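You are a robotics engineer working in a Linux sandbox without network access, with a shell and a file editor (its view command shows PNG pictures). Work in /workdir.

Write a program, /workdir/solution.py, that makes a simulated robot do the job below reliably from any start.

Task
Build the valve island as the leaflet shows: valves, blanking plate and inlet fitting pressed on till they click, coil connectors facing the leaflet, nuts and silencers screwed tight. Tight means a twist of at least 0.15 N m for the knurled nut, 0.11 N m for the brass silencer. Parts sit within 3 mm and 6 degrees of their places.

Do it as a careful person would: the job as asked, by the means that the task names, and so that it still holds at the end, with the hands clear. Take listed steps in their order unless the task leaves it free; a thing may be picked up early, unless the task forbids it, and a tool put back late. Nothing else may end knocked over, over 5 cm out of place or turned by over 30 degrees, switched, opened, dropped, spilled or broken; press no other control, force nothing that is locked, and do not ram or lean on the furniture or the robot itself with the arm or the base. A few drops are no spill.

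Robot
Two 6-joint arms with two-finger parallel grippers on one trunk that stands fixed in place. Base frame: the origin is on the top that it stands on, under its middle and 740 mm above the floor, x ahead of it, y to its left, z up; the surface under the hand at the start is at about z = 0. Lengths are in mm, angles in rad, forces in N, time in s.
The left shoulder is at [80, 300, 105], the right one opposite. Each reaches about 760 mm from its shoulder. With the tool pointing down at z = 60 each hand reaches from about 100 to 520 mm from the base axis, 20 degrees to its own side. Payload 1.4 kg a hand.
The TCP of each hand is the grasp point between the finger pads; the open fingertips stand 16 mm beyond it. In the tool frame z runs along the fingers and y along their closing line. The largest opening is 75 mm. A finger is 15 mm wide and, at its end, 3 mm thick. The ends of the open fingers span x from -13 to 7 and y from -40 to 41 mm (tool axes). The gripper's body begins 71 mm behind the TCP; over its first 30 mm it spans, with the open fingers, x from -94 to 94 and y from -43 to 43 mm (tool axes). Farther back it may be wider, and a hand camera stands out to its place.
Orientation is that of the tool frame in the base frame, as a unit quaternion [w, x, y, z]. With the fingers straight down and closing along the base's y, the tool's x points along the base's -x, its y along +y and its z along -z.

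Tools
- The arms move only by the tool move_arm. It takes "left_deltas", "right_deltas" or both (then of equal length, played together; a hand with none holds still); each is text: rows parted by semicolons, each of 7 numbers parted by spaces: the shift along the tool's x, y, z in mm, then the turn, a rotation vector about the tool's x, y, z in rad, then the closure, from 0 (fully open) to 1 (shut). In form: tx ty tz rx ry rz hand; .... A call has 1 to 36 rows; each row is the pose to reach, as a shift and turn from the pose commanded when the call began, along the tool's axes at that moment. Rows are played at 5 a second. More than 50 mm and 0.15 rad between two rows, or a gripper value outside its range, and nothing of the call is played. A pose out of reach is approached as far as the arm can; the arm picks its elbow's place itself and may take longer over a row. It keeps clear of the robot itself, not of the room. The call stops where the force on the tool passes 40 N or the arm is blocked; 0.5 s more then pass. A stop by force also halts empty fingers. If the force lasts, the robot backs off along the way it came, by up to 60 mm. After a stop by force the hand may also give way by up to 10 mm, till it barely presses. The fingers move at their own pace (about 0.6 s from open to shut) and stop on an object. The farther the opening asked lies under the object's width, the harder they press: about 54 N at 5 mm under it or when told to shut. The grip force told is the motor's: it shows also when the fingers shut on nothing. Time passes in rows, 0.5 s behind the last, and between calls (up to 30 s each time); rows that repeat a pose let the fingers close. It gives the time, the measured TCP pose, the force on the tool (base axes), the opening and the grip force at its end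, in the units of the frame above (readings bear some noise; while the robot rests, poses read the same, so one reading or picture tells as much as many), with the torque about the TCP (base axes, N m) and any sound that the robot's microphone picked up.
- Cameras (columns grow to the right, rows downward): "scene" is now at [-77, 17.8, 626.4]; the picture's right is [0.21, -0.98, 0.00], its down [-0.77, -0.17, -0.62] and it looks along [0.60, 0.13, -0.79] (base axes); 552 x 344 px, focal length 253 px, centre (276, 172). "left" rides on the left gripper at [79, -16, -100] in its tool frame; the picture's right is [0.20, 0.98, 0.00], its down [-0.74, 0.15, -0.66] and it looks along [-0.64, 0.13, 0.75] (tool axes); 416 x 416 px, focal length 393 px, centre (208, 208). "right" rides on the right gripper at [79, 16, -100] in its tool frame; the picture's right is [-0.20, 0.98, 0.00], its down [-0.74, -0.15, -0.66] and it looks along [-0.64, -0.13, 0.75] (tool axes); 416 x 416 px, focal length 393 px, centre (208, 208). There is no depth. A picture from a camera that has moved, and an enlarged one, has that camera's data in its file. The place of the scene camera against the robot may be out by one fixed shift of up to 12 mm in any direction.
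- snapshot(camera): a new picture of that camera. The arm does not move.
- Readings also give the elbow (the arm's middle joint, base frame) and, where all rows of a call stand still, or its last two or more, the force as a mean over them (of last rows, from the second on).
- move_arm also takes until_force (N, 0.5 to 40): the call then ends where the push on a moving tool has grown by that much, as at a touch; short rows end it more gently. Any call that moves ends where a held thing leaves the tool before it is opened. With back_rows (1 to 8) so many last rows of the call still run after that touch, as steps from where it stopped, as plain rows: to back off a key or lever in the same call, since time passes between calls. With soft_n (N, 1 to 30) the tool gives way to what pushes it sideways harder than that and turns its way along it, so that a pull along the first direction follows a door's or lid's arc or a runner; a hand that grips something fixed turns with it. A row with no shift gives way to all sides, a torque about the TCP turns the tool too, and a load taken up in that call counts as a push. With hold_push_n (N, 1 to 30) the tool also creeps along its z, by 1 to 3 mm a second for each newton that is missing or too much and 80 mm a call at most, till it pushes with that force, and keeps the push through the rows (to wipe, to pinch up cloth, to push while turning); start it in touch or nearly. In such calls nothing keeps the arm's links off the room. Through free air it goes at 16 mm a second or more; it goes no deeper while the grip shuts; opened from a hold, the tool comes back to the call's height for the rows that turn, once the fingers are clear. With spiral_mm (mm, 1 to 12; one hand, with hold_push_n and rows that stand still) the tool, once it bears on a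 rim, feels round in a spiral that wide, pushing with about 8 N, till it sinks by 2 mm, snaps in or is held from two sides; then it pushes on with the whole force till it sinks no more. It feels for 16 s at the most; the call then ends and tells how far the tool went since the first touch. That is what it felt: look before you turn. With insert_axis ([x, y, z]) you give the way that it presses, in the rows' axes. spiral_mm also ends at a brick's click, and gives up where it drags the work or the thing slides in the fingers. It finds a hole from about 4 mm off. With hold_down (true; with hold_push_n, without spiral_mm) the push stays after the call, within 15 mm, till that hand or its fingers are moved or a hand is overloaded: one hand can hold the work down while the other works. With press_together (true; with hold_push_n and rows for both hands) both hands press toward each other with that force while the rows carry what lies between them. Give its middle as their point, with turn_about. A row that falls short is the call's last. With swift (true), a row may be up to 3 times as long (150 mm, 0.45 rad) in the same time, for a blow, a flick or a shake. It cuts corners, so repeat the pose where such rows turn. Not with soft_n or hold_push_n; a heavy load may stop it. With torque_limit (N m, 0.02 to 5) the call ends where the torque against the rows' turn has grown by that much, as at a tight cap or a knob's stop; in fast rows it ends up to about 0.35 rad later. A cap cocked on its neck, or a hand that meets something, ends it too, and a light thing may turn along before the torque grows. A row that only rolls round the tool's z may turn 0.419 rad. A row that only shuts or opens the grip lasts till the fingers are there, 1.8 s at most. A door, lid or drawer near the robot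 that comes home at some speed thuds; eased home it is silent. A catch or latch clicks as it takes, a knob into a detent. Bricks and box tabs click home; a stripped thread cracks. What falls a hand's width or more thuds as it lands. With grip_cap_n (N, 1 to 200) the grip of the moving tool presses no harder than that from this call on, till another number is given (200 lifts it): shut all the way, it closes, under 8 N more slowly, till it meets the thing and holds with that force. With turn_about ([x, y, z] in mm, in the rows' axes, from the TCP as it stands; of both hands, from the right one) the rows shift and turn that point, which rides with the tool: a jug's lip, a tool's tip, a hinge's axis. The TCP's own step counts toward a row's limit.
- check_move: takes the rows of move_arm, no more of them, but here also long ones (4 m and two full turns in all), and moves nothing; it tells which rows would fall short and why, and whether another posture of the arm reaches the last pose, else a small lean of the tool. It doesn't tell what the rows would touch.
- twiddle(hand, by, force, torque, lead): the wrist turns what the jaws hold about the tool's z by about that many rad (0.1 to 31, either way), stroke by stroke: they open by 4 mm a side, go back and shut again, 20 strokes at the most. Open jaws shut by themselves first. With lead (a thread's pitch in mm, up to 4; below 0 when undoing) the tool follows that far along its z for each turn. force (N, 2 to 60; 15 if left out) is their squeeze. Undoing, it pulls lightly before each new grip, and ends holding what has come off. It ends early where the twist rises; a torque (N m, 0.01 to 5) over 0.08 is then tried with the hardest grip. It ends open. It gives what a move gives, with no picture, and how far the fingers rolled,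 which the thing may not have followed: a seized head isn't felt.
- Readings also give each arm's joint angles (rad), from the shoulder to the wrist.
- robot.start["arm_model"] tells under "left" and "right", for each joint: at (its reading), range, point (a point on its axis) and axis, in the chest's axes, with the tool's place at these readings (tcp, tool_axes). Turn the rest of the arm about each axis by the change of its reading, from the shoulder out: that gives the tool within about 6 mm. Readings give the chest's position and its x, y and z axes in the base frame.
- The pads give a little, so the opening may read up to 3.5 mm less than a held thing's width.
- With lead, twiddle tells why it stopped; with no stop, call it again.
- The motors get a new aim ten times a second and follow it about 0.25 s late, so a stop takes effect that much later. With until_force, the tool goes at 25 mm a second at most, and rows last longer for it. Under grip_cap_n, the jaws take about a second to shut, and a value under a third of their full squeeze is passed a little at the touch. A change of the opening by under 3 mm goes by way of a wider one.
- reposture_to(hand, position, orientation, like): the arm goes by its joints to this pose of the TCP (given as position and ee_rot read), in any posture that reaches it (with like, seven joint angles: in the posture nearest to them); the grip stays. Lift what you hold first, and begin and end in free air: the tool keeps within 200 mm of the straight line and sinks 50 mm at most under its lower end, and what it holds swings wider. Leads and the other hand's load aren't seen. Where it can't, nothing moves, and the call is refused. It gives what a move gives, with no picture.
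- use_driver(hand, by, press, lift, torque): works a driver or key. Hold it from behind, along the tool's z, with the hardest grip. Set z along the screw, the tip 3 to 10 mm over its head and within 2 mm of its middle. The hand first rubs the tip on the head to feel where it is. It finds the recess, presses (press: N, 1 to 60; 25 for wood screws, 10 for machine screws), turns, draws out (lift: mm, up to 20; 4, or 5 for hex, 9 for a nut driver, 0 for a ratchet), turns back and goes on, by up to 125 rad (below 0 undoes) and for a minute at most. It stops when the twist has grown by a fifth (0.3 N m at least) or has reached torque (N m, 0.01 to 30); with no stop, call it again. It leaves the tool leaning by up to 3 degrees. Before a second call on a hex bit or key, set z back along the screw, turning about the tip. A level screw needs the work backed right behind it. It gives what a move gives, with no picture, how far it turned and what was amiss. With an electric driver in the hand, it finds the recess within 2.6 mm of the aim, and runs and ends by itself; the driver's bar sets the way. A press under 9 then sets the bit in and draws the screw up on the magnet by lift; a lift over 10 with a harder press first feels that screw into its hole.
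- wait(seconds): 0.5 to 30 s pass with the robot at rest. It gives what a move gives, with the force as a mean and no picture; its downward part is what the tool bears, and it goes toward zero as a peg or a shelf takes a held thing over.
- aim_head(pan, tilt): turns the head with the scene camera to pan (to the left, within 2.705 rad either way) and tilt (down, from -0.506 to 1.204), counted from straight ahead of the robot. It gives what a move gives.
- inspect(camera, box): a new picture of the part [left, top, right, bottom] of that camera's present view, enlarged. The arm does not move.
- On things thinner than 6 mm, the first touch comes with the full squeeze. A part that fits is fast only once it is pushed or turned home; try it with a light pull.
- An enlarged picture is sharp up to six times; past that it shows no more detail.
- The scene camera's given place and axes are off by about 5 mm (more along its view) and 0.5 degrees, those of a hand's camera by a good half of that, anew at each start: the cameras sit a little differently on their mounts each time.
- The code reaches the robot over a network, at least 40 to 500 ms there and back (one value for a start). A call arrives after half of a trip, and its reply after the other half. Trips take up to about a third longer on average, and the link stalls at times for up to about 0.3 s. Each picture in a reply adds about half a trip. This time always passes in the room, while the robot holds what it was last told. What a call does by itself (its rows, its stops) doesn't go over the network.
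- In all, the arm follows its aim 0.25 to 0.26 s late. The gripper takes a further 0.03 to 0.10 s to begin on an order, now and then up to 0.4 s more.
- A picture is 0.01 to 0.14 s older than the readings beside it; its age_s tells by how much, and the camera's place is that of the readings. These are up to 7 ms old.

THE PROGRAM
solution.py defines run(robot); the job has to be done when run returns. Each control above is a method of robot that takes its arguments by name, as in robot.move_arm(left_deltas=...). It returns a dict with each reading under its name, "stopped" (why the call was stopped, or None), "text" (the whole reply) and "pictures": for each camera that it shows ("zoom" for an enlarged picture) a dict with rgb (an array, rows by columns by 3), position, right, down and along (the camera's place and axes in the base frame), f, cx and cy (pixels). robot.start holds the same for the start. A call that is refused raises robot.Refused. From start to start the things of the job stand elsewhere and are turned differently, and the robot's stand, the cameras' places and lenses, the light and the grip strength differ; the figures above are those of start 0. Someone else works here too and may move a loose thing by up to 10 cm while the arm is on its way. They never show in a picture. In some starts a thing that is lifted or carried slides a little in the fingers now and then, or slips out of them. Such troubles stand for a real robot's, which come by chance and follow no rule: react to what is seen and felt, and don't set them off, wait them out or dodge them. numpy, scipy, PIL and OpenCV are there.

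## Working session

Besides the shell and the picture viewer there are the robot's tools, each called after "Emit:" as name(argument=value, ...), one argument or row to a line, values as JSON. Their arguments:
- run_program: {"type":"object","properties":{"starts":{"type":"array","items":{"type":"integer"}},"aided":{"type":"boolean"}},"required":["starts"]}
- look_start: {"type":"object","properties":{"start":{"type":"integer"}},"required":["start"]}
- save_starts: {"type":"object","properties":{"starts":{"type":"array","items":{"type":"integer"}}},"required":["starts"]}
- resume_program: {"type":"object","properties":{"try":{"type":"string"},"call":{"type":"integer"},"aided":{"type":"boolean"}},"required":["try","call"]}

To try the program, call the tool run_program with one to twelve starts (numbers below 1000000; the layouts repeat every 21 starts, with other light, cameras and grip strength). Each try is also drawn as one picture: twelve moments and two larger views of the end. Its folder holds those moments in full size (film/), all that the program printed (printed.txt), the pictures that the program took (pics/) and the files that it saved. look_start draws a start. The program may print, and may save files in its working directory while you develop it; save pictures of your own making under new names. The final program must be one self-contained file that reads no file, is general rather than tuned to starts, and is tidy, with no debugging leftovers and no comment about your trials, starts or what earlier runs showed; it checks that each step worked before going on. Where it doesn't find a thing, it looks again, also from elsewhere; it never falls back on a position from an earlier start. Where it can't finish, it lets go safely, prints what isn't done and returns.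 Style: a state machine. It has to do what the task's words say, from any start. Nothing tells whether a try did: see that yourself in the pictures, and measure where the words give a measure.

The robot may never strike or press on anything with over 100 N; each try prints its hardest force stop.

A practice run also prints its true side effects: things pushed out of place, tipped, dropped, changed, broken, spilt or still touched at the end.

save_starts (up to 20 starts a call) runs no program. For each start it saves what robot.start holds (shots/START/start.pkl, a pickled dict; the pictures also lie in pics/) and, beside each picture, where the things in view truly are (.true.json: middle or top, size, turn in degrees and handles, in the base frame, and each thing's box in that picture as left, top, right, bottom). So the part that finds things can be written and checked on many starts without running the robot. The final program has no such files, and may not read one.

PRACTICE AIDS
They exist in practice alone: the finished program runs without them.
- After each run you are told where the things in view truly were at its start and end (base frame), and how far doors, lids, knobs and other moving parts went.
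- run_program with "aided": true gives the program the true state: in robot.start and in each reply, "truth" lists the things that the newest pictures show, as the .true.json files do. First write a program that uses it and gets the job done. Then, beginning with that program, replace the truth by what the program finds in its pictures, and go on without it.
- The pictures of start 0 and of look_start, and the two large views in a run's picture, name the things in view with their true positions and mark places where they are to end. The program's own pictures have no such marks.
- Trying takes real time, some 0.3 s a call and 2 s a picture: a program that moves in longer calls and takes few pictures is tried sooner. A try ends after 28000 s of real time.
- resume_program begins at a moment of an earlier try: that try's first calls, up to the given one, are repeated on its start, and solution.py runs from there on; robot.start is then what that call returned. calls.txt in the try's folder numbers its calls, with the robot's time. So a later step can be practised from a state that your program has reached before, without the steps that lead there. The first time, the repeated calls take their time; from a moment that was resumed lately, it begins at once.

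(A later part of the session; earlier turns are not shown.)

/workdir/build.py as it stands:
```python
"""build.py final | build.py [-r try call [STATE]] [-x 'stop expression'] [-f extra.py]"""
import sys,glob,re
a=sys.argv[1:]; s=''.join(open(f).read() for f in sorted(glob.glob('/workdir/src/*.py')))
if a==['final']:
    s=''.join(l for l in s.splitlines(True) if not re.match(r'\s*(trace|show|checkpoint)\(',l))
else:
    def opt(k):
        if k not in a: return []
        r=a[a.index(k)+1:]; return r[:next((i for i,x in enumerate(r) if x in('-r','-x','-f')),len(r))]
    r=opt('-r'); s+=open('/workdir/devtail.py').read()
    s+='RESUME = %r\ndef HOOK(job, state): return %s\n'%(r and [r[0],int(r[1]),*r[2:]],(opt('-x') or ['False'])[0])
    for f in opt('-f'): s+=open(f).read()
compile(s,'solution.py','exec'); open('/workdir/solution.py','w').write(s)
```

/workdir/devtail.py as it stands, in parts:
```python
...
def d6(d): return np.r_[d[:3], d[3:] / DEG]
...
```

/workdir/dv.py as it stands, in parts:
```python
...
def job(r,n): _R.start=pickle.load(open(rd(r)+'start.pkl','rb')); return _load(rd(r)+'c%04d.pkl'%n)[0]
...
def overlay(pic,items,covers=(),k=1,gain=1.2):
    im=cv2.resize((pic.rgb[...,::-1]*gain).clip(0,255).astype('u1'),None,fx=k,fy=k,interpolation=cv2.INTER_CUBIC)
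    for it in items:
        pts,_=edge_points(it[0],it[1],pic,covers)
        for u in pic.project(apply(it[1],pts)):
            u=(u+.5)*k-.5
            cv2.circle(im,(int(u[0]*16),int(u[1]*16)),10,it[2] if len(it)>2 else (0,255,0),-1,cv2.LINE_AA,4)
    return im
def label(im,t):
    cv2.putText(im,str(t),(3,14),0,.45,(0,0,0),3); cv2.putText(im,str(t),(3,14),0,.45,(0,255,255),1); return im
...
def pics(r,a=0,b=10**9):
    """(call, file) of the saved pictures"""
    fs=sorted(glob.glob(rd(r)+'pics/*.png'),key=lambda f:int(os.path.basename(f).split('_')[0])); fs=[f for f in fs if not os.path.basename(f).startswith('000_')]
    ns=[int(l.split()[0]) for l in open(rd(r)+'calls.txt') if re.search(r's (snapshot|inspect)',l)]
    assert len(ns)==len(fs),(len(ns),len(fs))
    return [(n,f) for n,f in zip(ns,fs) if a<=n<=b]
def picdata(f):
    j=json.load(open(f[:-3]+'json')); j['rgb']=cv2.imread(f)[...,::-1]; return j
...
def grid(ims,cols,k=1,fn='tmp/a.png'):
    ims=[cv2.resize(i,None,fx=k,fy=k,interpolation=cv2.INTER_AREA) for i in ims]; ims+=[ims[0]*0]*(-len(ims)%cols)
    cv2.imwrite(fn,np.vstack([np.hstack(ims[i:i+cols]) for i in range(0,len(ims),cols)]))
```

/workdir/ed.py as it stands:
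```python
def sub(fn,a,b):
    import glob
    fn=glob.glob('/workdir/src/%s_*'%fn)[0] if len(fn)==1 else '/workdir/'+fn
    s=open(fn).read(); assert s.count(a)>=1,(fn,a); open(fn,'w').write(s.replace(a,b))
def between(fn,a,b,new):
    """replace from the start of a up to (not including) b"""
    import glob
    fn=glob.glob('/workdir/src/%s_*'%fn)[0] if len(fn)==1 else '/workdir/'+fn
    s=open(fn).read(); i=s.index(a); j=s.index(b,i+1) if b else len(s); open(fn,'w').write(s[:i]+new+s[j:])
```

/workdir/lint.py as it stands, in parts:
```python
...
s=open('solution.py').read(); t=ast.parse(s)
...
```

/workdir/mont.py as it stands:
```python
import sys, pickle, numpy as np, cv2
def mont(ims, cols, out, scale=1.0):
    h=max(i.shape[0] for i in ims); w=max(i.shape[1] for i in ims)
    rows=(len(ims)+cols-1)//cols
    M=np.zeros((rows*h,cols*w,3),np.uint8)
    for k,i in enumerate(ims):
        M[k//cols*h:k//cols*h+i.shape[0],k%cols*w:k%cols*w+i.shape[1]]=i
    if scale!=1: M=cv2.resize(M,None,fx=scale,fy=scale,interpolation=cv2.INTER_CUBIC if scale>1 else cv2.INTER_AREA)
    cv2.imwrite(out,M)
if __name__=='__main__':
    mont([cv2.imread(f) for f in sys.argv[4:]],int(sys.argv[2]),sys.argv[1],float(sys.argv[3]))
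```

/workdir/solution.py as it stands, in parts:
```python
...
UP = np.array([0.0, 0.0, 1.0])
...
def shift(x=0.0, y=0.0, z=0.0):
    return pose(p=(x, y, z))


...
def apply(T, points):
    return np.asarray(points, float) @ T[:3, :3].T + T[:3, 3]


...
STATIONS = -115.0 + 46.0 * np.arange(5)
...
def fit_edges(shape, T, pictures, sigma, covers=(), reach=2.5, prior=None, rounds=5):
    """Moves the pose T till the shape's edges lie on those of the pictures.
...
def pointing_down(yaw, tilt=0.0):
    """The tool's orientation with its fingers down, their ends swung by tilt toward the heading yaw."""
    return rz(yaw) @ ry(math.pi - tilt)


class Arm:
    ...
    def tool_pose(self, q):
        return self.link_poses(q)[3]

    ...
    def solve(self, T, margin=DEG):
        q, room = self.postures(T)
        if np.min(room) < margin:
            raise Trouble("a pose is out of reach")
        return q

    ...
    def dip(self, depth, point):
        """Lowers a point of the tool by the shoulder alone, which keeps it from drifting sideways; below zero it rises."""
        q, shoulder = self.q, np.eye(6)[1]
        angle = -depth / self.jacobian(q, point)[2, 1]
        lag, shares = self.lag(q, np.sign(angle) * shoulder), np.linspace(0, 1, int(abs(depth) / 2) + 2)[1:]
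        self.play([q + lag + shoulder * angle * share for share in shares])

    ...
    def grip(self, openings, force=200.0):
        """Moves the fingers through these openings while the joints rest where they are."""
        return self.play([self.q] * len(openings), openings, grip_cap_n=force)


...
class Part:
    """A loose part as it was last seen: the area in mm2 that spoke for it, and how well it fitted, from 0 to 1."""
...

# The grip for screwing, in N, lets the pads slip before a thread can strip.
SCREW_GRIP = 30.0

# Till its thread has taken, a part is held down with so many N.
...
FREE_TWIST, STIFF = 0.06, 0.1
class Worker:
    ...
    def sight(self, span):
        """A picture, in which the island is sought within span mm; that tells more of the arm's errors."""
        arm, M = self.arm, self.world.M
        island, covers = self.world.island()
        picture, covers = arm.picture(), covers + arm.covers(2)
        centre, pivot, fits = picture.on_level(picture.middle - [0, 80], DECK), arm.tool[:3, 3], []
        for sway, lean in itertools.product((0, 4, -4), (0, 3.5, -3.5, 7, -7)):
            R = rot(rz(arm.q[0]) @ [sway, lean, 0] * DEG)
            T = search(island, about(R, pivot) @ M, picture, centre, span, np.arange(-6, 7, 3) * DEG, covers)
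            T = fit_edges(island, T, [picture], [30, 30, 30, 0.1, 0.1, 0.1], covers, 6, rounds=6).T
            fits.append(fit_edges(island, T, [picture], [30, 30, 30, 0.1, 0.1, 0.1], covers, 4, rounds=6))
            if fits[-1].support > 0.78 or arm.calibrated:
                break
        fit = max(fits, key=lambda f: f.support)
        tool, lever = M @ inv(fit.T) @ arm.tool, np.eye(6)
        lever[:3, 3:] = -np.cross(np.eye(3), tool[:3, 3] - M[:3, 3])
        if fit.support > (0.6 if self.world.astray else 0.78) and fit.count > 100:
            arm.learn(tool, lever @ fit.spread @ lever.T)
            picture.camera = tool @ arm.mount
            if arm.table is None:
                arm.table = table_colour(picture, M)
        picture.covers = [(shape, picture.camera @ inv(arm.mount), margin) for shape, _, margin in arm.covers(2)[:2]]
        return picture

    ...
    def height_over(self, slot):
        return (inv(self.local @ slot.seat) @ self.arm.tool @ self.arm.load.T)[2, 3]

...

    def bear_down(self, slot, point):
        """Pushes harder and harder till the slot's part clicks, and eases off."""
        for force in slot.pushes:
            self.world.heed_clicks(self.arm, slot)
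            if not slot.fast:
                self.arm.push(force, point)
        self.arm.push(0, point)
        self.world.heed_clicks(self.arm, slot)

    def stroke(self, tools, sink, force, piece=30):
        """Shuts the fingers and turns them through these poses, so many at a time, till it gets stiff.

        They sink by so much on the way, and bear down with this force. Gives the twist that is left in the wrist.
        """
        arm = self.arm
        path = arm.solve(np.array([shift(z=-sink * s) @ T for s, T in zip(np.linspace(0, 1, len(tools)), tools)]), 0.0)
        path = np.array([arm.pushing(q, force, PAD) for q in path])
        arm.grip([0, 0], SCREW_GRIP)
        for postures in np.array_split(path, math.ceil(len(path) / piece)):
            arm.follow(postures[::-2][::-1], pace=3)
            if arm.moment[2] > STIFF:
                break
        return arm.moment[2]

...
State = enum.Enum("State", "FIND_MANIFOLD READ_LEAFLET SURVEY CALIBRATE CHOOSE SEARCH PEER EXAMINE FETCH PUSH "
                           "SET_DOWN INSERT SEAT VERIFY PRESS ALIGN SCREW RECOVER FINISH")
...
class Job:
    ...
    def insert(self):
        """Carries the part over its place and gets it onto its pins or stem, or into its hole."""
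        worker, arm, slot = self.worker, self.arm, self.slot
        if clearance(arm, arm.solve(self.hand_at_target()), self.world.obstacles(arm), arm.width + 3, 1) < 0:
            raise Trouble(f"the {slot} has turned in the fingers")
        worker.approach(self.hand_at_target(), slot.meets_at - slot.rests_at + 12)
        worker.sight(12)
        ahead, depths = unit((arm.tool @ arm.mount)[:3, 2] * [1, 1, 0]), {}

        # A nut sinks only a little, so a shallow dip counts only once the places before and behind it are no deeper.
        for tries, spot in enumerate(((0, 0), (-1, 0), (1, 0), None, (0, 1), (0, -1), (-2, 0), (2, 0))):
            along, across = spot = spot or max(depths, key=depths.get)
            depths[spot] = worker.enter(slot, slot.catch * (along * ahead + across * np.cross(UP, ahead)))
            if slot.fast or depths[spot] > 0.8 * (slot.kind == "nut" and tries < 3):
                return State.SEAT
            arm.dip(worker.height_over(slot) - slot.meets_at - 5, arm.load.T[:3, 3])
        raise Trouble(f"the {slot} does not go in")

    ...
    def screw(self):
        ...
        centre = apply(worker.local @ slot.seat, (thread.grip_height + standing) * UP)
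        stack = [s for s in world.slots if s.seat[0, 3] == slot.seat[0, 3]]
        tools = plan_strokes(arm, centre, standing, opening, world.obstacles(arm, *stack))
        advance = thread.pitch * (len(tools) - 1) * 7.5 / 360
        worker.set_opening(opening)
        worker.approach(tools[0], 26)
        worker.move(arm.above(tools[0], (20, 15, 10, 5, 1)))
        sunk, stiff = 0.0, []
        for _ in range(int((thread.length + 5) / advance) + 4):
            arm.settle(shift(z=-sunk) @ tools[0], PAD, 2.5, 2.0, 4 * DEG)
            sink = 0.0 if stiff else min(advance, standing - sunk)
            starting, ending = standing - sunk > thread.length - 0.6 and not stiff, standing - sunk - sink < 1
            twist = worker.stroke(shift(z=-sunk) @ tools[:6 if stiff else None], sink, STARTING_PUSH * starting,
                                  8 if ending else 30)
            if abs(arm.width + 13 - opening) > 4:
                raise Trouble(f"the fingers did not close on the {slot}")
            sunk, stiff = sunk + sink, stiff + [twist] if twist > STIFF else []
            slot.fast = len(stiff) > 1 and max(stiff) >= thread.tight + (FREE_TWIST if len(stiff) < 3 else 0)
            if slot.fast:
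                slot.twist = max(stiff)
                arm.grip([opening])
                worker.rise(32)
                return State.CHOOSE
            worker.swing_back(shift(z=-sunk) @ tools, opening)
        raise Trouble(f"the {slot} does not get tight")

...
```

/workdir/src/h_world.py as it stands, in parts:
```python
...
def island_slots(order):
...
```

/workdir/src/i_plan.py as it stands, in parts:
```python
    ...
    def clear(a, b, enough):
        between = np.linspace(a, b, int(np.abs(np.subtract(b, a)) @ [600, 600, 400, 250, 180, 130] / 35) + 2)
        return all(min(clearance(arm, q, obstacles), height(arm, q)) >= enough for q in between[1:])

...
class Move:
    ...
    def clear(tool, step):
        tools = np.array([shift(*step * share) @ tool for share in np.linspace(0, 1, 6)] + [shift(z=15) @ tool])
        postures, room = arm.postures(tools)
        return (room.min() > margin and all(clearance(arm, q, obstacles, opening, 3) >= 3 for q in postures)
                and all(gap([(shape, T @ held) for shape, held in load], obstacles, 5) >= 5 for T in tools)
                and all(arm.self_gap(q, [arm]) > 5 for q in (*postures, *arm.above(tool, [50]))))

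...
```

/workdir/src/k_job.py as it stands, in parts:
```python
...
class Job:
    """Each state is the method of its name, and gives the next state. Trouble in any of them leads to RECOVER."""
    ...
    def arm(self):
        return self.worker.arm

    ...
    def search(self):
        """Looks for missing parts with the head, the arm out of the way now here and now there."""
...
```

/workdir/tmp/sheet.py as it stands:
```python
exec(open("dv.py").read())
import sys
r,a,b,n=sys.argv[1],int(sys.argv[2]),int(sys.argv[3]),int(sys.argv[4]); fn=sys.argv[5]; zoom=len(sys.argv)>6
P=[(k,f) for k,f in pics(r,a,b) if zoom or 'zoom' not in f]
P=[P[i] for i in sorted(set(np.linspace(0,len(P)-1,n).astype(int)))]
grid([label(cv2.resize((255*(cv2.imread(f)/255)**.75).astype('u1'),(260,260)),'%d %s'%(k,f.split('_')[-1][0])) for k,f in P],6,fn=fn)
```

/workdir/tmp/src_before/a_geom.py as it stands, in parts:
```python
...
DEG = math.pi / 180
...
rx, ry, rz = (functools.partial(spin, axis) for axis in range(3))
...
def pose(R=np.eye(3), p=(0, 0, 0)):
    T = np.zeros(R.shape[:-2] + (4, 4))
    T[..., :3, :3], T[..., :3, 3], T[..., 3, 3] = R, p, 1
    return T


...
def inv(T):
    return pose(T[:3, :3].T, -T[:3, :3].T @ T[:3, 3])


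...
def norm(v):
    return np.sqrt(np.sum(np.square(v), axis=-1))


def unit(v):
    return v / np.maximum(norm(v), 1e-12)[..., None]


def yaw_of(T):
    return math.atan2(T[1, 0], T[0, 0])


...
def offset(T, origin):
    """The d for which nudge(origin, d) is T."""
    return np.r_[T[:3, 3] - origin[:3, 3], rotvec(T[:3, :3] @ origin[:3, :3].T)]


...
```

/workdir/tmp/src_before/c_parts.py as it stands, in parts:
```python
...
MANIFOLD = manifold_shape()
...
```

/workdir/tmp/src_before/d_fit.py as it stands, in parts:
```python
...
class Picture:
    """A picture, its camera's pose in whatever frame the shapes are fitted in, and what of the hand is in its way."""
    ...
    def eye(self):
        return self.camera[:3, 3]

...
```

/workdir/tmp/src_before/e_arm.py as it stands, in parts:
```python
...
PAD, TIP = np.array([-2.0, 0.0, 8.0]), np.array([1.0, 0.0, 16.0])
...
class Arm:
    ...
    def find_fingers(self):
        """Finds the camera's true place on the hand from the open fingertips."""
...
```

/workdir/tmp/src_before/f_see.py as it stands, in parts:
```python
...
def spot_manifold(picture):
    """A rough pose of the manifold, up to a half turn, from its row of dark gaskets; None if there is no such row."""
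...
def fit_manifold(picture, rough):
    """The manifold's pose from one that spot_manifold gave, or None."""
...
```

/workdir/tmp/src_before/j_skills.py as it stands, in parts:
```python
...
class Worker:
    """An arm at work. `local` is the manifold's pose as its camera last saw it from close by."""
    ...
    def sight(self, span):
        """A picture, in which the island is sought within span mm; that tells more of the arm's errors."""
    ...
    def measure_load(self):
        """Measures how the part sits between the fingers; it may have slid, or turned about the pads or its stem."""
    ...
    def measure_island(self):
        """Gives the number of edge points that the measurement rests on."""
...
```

View /workdir/tmp/b.png

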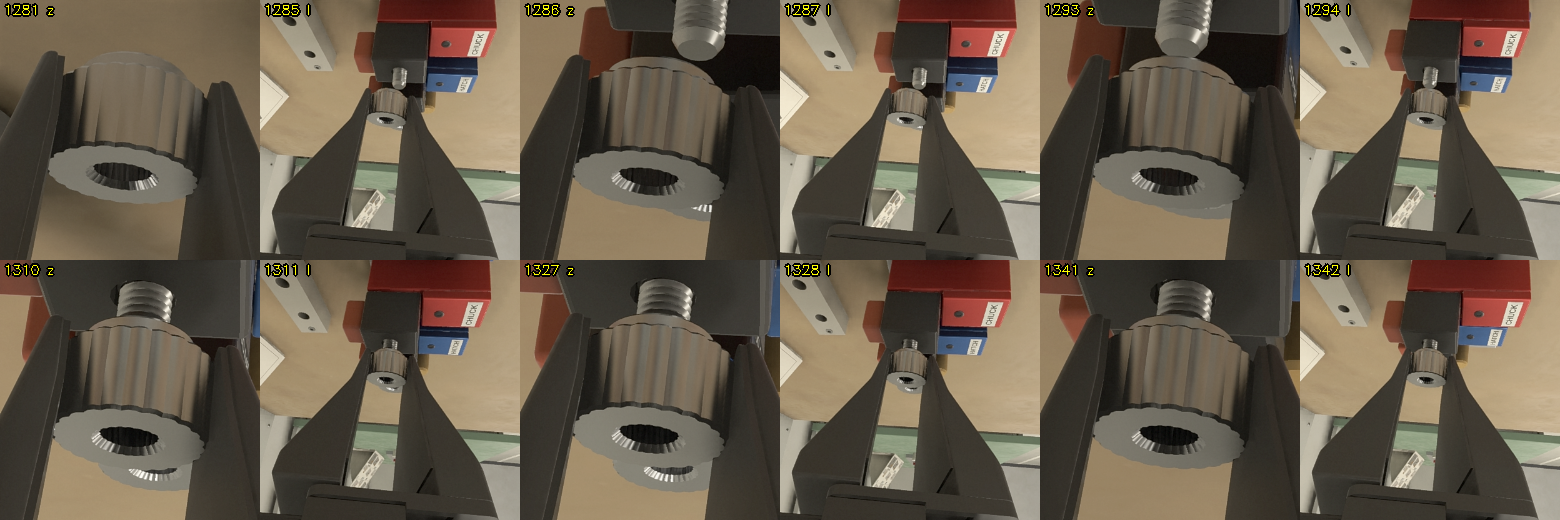

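View /workdir/tmp/a.png

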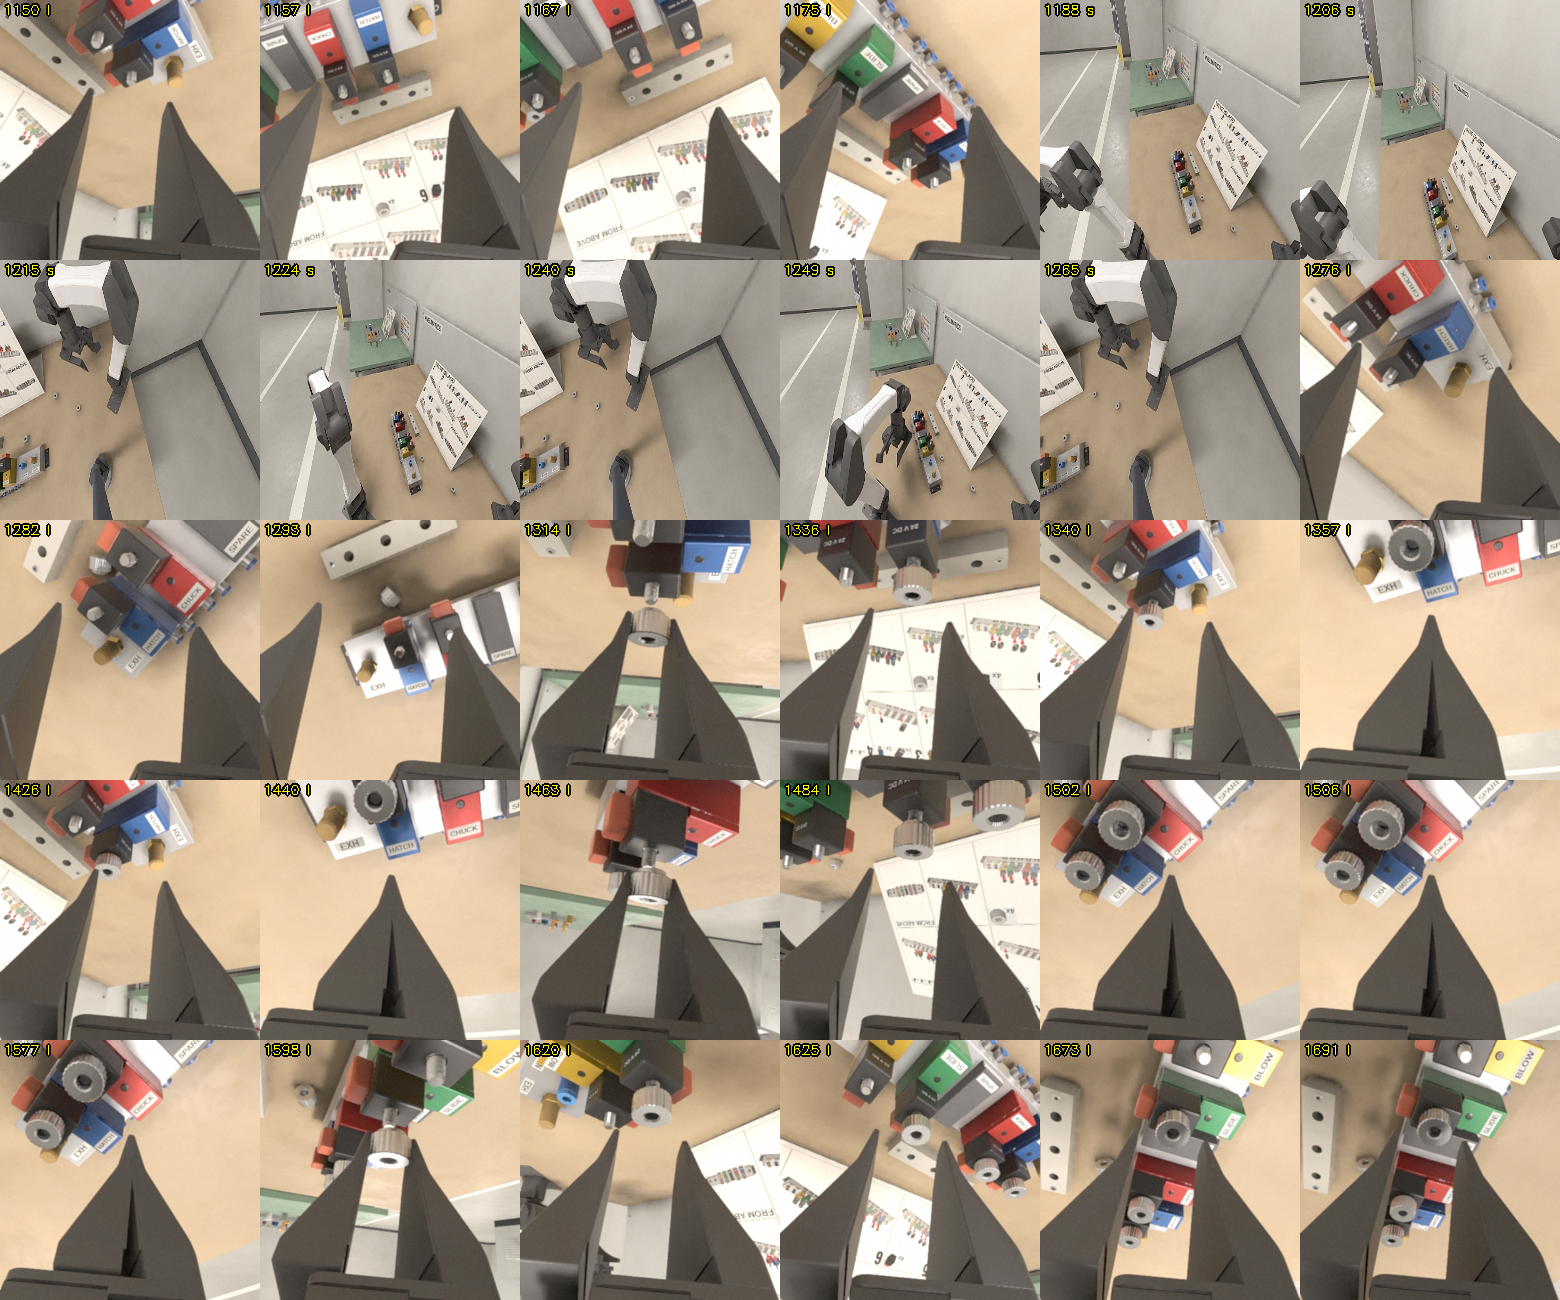

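```bash
cd /workdir && cat > tmp/rp.py <<'EOF'
exec(open("dv.py").read())
import sys
S=int(sys.argv[1]); run='052_start%d'%S; P=dict(pics(run)); IM=[]
def show(n,pic,items,covers=()): IM.append(label(cv2.resize(overlay(pic,items,covers),(400,400)),n))
class R:
    start=pickle.load(open('shots/%d/start.pkl'%S,'rb')); Refused=KeyError; queue=[]
    def snapshot(s,camera,box=None):
        d=picdata(P[s.queue.pop(0)]); return {'pictures':{camera:d,'zoom':d},'text':''}
    inspect=snapshot
r=R(); j=Job(r); w=j.world
rough=spot_manifold(j.head.whole); pic=Picture(picdata(P[7])); M=fit_manifold(pic,rough); print(M[:3,3],yaw_of(M)/DEG); show('M',pic,[(MANIFOLD,M)])
w.M=pose(rz(yaw_of(M)),M[:3,3]*[1,1,0]); w.slots=island_slots(('blue','red','plate','green','yellow'))
w.arms.sort(key=lambda arm: norm(arm.foot - rough[:3, 3])); arm=w.arms[0]; wk=Worker(arm,w)
H=[n for n,f in P.items() if arm.side in f]
def at(*ns): r.queue=list(ns); arm.told=Picture(picdata(P[ns[0]])).camera@inv(arm.told_mount)
at(H[0]-4,H[0]-3); arm.find_fingers(); print('mount',d6(offset(arm.mount,arm.told_mount)))
for n in H[:4]:
    at(n); wk.sight(20 if arm.sightings else 32); print(arm.errors[:6]/DEG,arm.errors[6:9],arm.errors[9:]/DEG)
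grid(IM,4)
EOF
(./py tmp/rp.py 328 & ./py tmp/sheet.py 052_start323 1060 1150 24 tmp/b.png z; wait); grep -h "^errors\|^fingers" runs/*_start{13,118,181,223}/log.txt | head -8
```

```text
manifold (0.76 0.78 0.79 0.95 0.94 0.94)
[ 355.95 -228.2   -17.23] -45.19932798127385
finger fit (0.78 0.77)
mount [-0.29 -1.39 -1.68  0.   -0.   -0.  ]
sight 0.80 445 [-12.6 8.1 2.3 -5.6 2.7 1.0]
[ 0.43  1.13  0.34  1.98  2.28 -0.49] [-20.07  17.8    0.83] [-0.29 -0.06  0.04 -0.   -0.01]
sight 0.98 176 [27.5 -29.3 1.0 0.1 0.1 -0.3]
[ 1.46  6.11  1.59 -6.18  1.47  0.98] [-7.35 -8.19  0.46] [-1.06  0.43  0.1  -0.04 -0.16]
sight 0.97 419 [13.3 -3.8 -2.2 0.4 1.1 0.4]
[ 1.91  7.75  0.56 -6.59  0.75  1.33] [ -5.12 -10.27  -1.93] [-1.57  0.38 -0.1  -0.    0.45]
sight 0.96 587 [10.1 -15.1 -4.7 -0.6 0.8 0.2]
[ 1.12  5.53 -0.08 -3.2   1.28  0.47] [  3.49 -12.04   0.28] [-0.89  0.44 -0.12  0.03  0.52]
fingers [-1.4 -2.5 2.3 0.0 0.0 -0.0]
errors [-0.0 -0.0 0.8 2.9 2.6 -0.5] [-3.7 -5.2 0.7] [0.1 -0.2 0.1 0.0 0.2]
fingers [-2.6 -2.1 1.4 0.0 -0.0 -0.0]
errors [-0.0 -0.5 0.1 4.2 2.6 -0.5] [-4.6 -4.8 -0.3] [0.2 -0.3 0.1 0.0 0.2]
fingers [-2.7 -2.1 2.5 0.0 -0.0 -0.0]
errors [-0.0 -0.3 0.1 4.1 2.6 -0.5] [-4.5 -4.9 0.5] [0.2 -0.3 0.1 0.0 0.2]
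fingers [-2.1 -2.1 1.5 0.0 -0.0 -0.0]
errors [-0.1 -0.3 0.2 4.0 2.7 -0.5] [-4.3 -5.1 -0.4] [0.3 -0.3 0.1 0.0 0.2]
```

View /workdir/tmp/a.png

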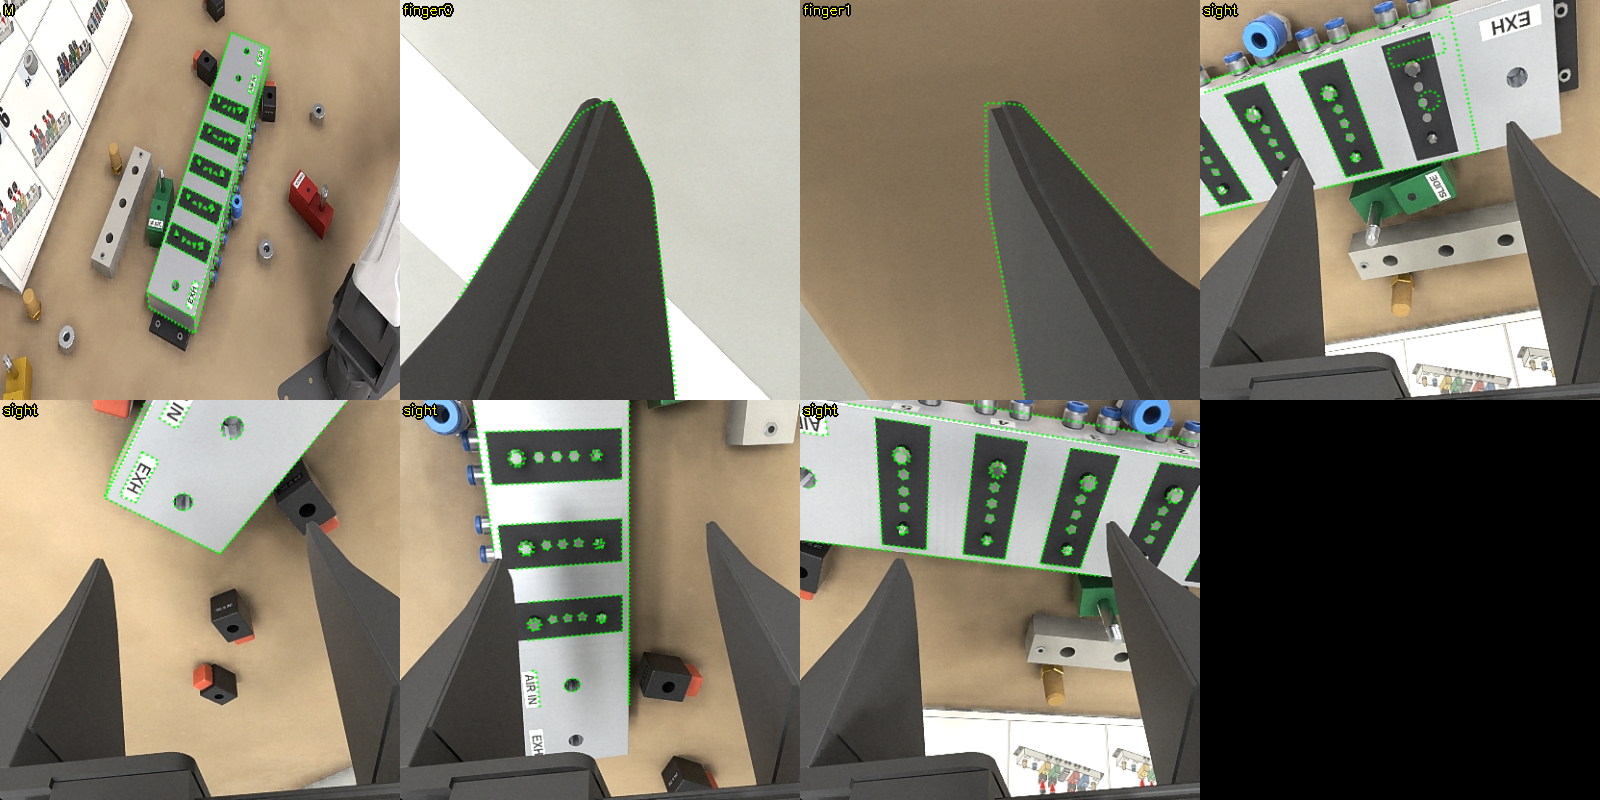

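View /workdir/tmp/b.png

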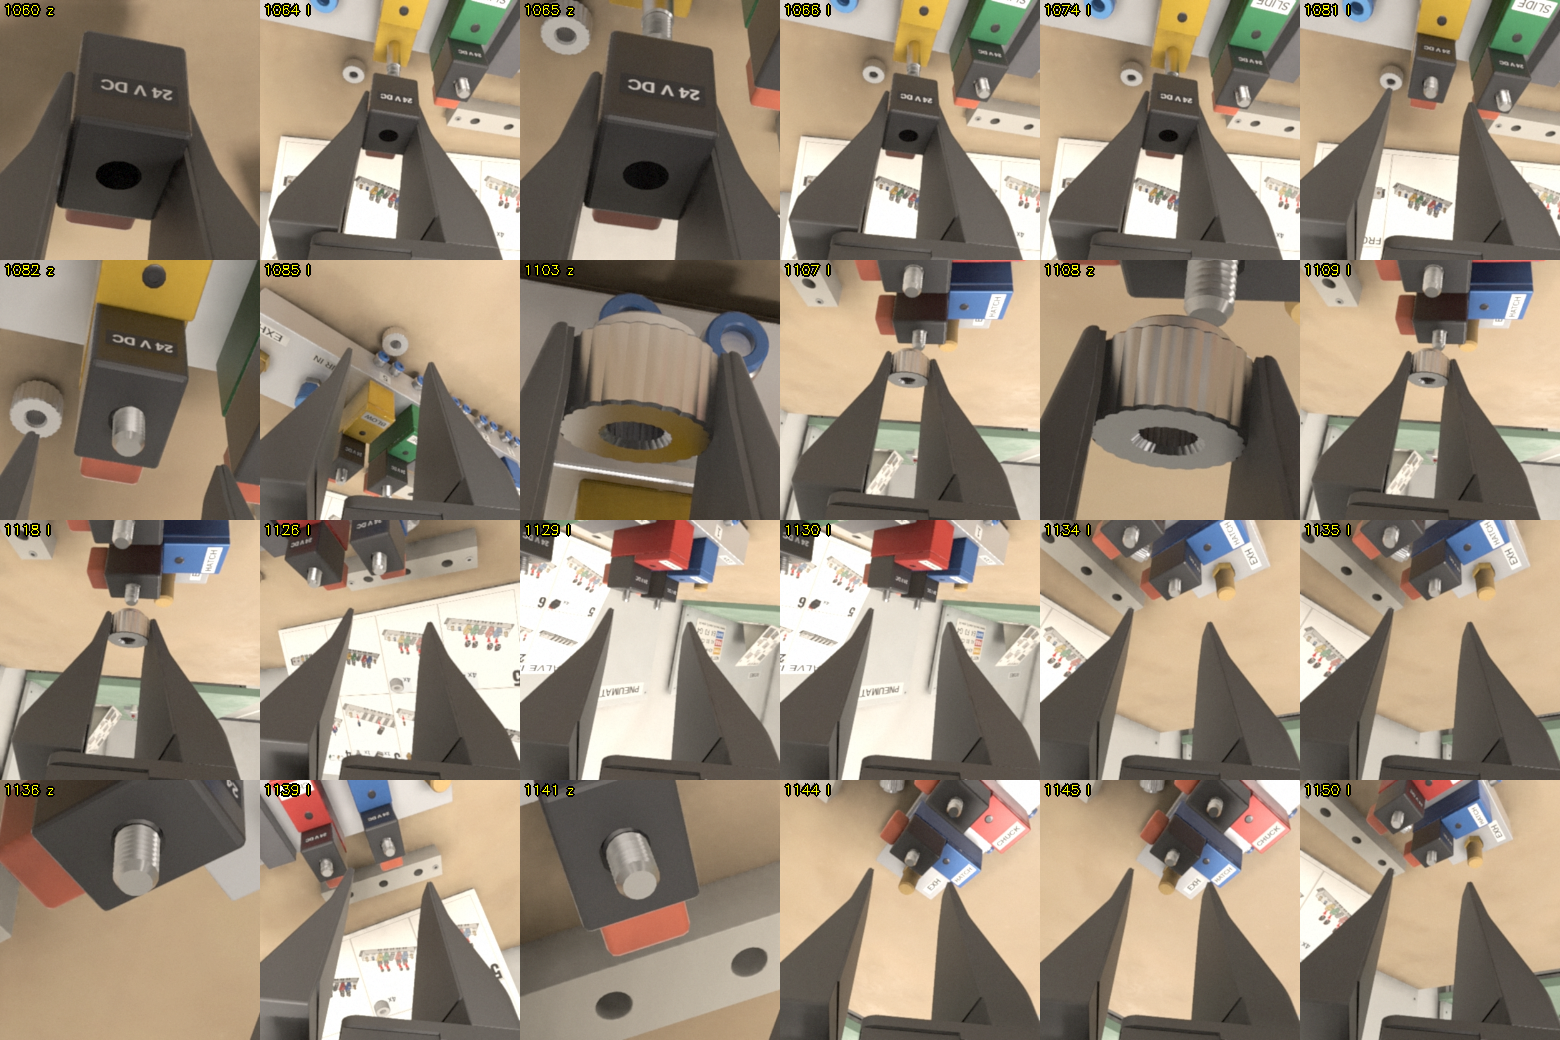

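```bash
cd /workdir && cat > tmp/e.py <<'EOF'
from ed import *
sub('j','''            if fits[-1].support > 0.78 or arm.calibrated:
                break
        fit = max(fits, key=lambda f: f.support)
''','''            if fits[-1].support > 0.78 or arm.calibrated:
                break
        fit = max(fits, key=lambda f: f.support)

        # The stations look alike, so an arm that is not yet calibrated may have taken one for its neighbour.
        for stations in () if arm.calibrated else (-1, 1):
            T = fit.T @ shift(stations * (STATIONS[1] - STATIONS[0]))
            fits.append(fit_edges(island, T, [picture], [30, 30, 30, 0.1, 0.1, 0.1], covers, 4, rounds=6))
        fit = max(fits, key=lambda f: f.support * (f.count > 0.7 * fit.count))
''')
sub('j','''    def bear_down(self, slot, point):
''','''    def lift_off(self, slot):
        """Lifts the load off its place with a light pull. False if its thread has caught: it then stays there.

        A nut that has caught may pull its valve out of the catch, and both are set down again.
        """
        arm, foot, start = self.arm, self.arm.load.T[:3, 3], self.height_over(slot)
        for over in (5, 8):
            arm.dip(self.height_over(slot) - slot.meets_at - over, foot)
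            if slot.kind == "nut" and any(sound == "pop" for _, sound in arm.clicks):
                arm.dip(self.height_over(slot) - start + 2, foot)
                return False
            if not slot.thread or self.height_over(slot) > min(start, slot.meets_at + 1) + 1.5:
                return True
        return False

    def bear_down(self, slot, point):
''')
sub('k','''            if slot.fast or depths[spot] > 0.8 * (slot.kind == "nut" and tries < 3):
                return State.SEAT
            arm.dip(worker.height_over(slot) - slot.meets_at - 5, arm.load.T[:3, 3])
''','''            if slot.fast or depths[spot] > 0.8 * (slot.kind == "nut" and tries < 3) or not worker.lift_off(slot):
                return State.SEAT
''')
sub('j','''def stroke(self, tools, sink, force, piece=30):''','''def stroke(self, tools, sink, force, piece=30, grip=SCREW_GRIP):''')
sub('j','''        arm.grip([0, 0], SCREW_GRIP)
''','''        arm.grip([0, 0], grip)
''')
sub('j','''# The grip for screwing, in N, lets the pads slip before a thread can strip.
SCREW_GRIP = 30.0
''','''# The grip for screwing, in N, lets the pads slip before a thread can strip; the firm one is for pads that slip too soon.
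SCREW_GRIP, FIRM_GRIP = 30.0, 38.0
''')
sub('k','''                                  8 if ending else 30)
''','''                                  8 if ending else 30, FIRM_GRIP if len(stiff) > 1 else SCREW_GRIP)
''')
sub('k','''(FREE_TWIST if len(stiff) < 3 else 0)''','''(FREE_TWIST if len(stiff) < 4 else 0)''')
sub('k','''int((thread.length + 5) / advance) + 4)''','''int((thread.length + 5) / advance) + 5)''')
EOF
./py tmp/e.py && cat > tmp/f2.py <<'EOF'
exec(open("dv.py").read())
j=job('050_start310',116); w=j.world; wk=j.worker; arm=j.arm
for kind,mode in (('nut','free'),('nut','held'),('nut','pop'),('silencer','free'),('coil','held')):
    slot=[s for s in w.slots if s.kind==kind][0]
    tool=pose(pointing_down(0),apply(w.M@slot.seat,(slot.meets_at-.5+20)*UP)); arm.told=arm.commanded=inv(arm.bias)@arm.tool_pose(arm.solve(tool)); wk.local=w.M
    arm.load=Part(kind,inv(arm.tool)@shift(z=slot.meets_at-.5)@w.M@slot.seat,1,1); arm.clicks=[]; arm.lag=lambda q,w:0*q
    def play(path,**k):
        if mode!='held': arm.told=inv(arm.bias)@arm.tool_pose(path[-1])
        if mode=='pop': arm.clicks=[(0,'pop')]
    arm.play=play
    print(kind,mode,wk.lift_off(slot),round(wk.height_over(slot),1))
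EOF
(./py tmp/rp.py 328 | tail -8 | cut -c1-110 & (./py tmp/f2.py; ./py tmp/rp.py 327 | tail -8 | grep sight) > tmp/o.txt; wait); cat tmp/o.txt; python3 build.py final && python3 lint.py | sed -n 4p && python3 -c "import solution" && cp solution.py bak/final_053.py && cp -r src bak/src_053
```

```text
sight 0.96 566 [19.8 -24.7 1.8 -5.6 2.6 1.0]
[ 0.03 -0.    0.4   3.15  2.65 -0.85] [  9.21 -11.69   1.03] [ 0.01 -0.04  0.01 -0.   -0.  ]
sight 0.98 176 [-1.2 1.0 0.8 0.3 0.0 -0.3]
[-0.13 -0.35  0.35  3.73  2.6  -0.89] [  8.61 -10.34   0.74] [ 0.1  -0.19 -0.04  0.    0.04]
sight 0.97 418 [1.9 -1.3 -0.1 0.3 0.2 0.1]
[ 0.02  0.   -0.29  4.09  2.49 -0.78] [  9.69 -11.03   0.4 ] [ 0.09 -0.21 -0.09  0.02  0.24]
sight 0.96 587 [-0.8 0.3 0.1 0.1 0.0 -0.0]
[ 0.01 -0.   -0.17  3.97  2.46 -0.78] [  9.48 -10.95   0.44] [ 0.08 -0.21 -0.08  0.03  0.26]
nut free True 15.0
nut held False 9.5
nut pop False 7.5
silencer free True 14.0
coil held True 37.5
sight 0.98 299 [-2.4 -16.8 -1.3 -3.0 -4.2 -1.3]
sight 0.97 416 [-0.7 -1.1 -0.3 -0.2 0.5 0.3]
sight 0.98 537 [0.9 -0.6 0.7 -0.2 0.3 0.1]
sight 0.98 599 [0.9 -0.3 0.4 0.3 0.0 -0.2]
2998 lines; longest 130 0
```

```bash
cd /workdir && cat > tmp/rp2.py <<'EOF'
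import sys
exec(open('tmp/rp.py').read().replace('grid(IM,4)',''))
arm.calibrated=True; IM.clear()
for s in w.slots:
    if s.kind!='nut': s.filled=s.done=s.fast=True
print('-----')
slot=[s for s in w.slots if s.kind=='nut'][int(sys.argv[2])]
for n,wd in eval(sys.argv[3]):
    arm.width=wd; at(n); wk.sight(12)
IM.clear(); arm.width=21.5
ns=[n for n in P if int(sys.argv[4])<=n<=int(sys.argv[5])]; print(ns)
at(ns[0]); T=pose(np.eye(3),apply(arm.tool,PAD)-12*UP); arm.load=Part('nut',inv(arm.tool)@T,1,1)
at(ns[1],ns[1]); wk.measure_load(); IM.clear()
at(ns[0]); wk.sight(12)
for n in ns[1:]:
    at(n,n)
    if 'zoom' in P[n]: wk.measure_load(); print('   load',arm.load.T[:3,3])
    else:
        wk.measure_island(); ah=unit((arm.tool@arm.mount)[:3,2]*[1,1,0]); tip=apply(wk.local@slot.seat,10*UP)
        d=tip-apply(w.M@slot.seat,10*UP); e=(arm.tool@arm.load.T)[:3,3]-tip
        print(n,'tilt',round(math.acos(-arm.tool[2,2])/DEG),'stem vs model ahead/across/up',np.array([d@ah,d@np.cross(UP,ah),d[2]]),'nut vs stem',np.array([e@ah,e@np.cross(UP,ah),e[2]]))
grid(IM,3,fn='tmp/%s.png'%sys.argv[6])
EOF
(./py tmp/rp2.py 323 0 "[(1064,24)]" 1107 1120 a > tmp/o1.txt 2>&1 & ./py tmp/rp2.py 323 0 "[(1064,24),(1134,40),(1144,40)]" 1312 1330 b > tmp/o2.txt 2>&1; wait); sed -n '/-----/,$p' tmp/o1.txt; sed -n '/-----/,$p' tmp/o2.txt; sed -n 1107,1127p runs/052_start323/calls.txt | awk '{printf "%s:%s:%s ",$1,$2,substr($4,1,4)}'; ./py - <<'EOF'
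import glob,re,numpy as np
rows=[]
for f in glob.glob('runs/04[0-8]*/log.txt'):
    for m in re.finditer(r'INSERT nut(.*?)\n== ',open(f).read(),re.S):
        d=re.search(r'\ndipped ([-\d.]+)[^\n]*\n(?: +#[^\n]*\ndipped ([-\d.]+)\n)?',m[1])
        if d: rows.append(float(d[2] or d[1]))
print(len(rows),np.histogram(rows,np.arange(-2,6.1,.5))[0])
EOF
```

```text
-----
sight 0.80 235 [-0.8 1.1 -0.3 -0.1 0.5 -0.3]
[1107, 1108, 1109, 1117, 1118]
load 0.92 [-0.2 0.1 1.8 -0.0 0.5 0.4] 21.50
sight 0.77 247 [1.3 -2.3 -2.5 0.3 0.1 -0.0]
load 0.92 [-0.1 -0.0 0.1 0.1 -0.0 0.3] 21.50
   load [ 3.38 -0.   20.44]
island 0.77 250 [-1.1 1.8 2.4 -0.2 0.0 0.0]
1109 tilt 28 stem vs model ahead/across/up [0.39 2.36 2.19] nut vs stem [-4.97 -3.77  7.61]
load 0.93 [-0.1 0.0 0.2 0.2 -0.1 0.2] 21.50
   load [ 3.25  0.05 20.6 ]
island 0.79 238 [-1.2 1.1 2.1 -0.2 0.0 -0.0]
1118 tilt 29 stem vs model ahead/across/up [-0.    1.83  1.82] nut vs stem [0.06 0.71 7.57]
-----
sight 0.80 235 [-0.8 1.1 -0.3 -0.1 0.5 -0.3]
sight 0.76 235 [-0.3 -2.3 -0.4 -0.0 -0.1 -0.1]
sight 0.76 351 [1.0 -3.2 1.0 0.0 0.3 0.4]
[1314, 1315, 1316, 1325, 1326]
load 0.94 [0.7 0.1 1.1 -0.2 0.5 0.2] 21.50
sight 0.80 247 [1.6 -0.8 -2.6 0.4 0.1 0.2]
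load 0.95 [-0.0 0.0 0.0 -0.0 0.0 0.0] 21.50
   load [ 4.57  0.12 19.58]
island 0.76 245 [-1.0 0.0 2.0 -0.2 -0.0 -0.1]
1316 tilt 29 stem vs model ahead/across/up [-0.55  0.72  1.77] nut vs stem [0.22 1.42 7.35]
load 0.94 [-0.0 -0.0 0.0 0.0 -0.0 -0.0] 21.50
   load [ 4.54  0.09 19.62]
island 0.81 234 [-1.0 1.1 1.7 -0.3 -0.0 0.0]
1326 tilt 30 stem vs model ahead/across/up [0.22 1.96 1.44] nut vs stem [-0.89 -1.16  6.9 ]
1107:1547.5:snap 1108:1547.8:insp 1109:1548.0:snap 1110:1549.5:move 1111:1550.5:move 1112:1551.5:move 1113:1552.5:move 1114:1553.5:move 1115:1554.4:move 1116:1555.4:move 1117:1555.5:insp 1118:1555.7:snap 1119:1557.2:move 1120:1558.6:move 1121:1560.0:move 1122:1561.0:move 1123:1563.6:move 1124:1565.0:move 1125:1566.8:move 1126:1566.9:snap 1127:1568.2:chec 25 [ 2  1  4 11  4  0  0  0  0  0  0  0  0  0  0  0]
```

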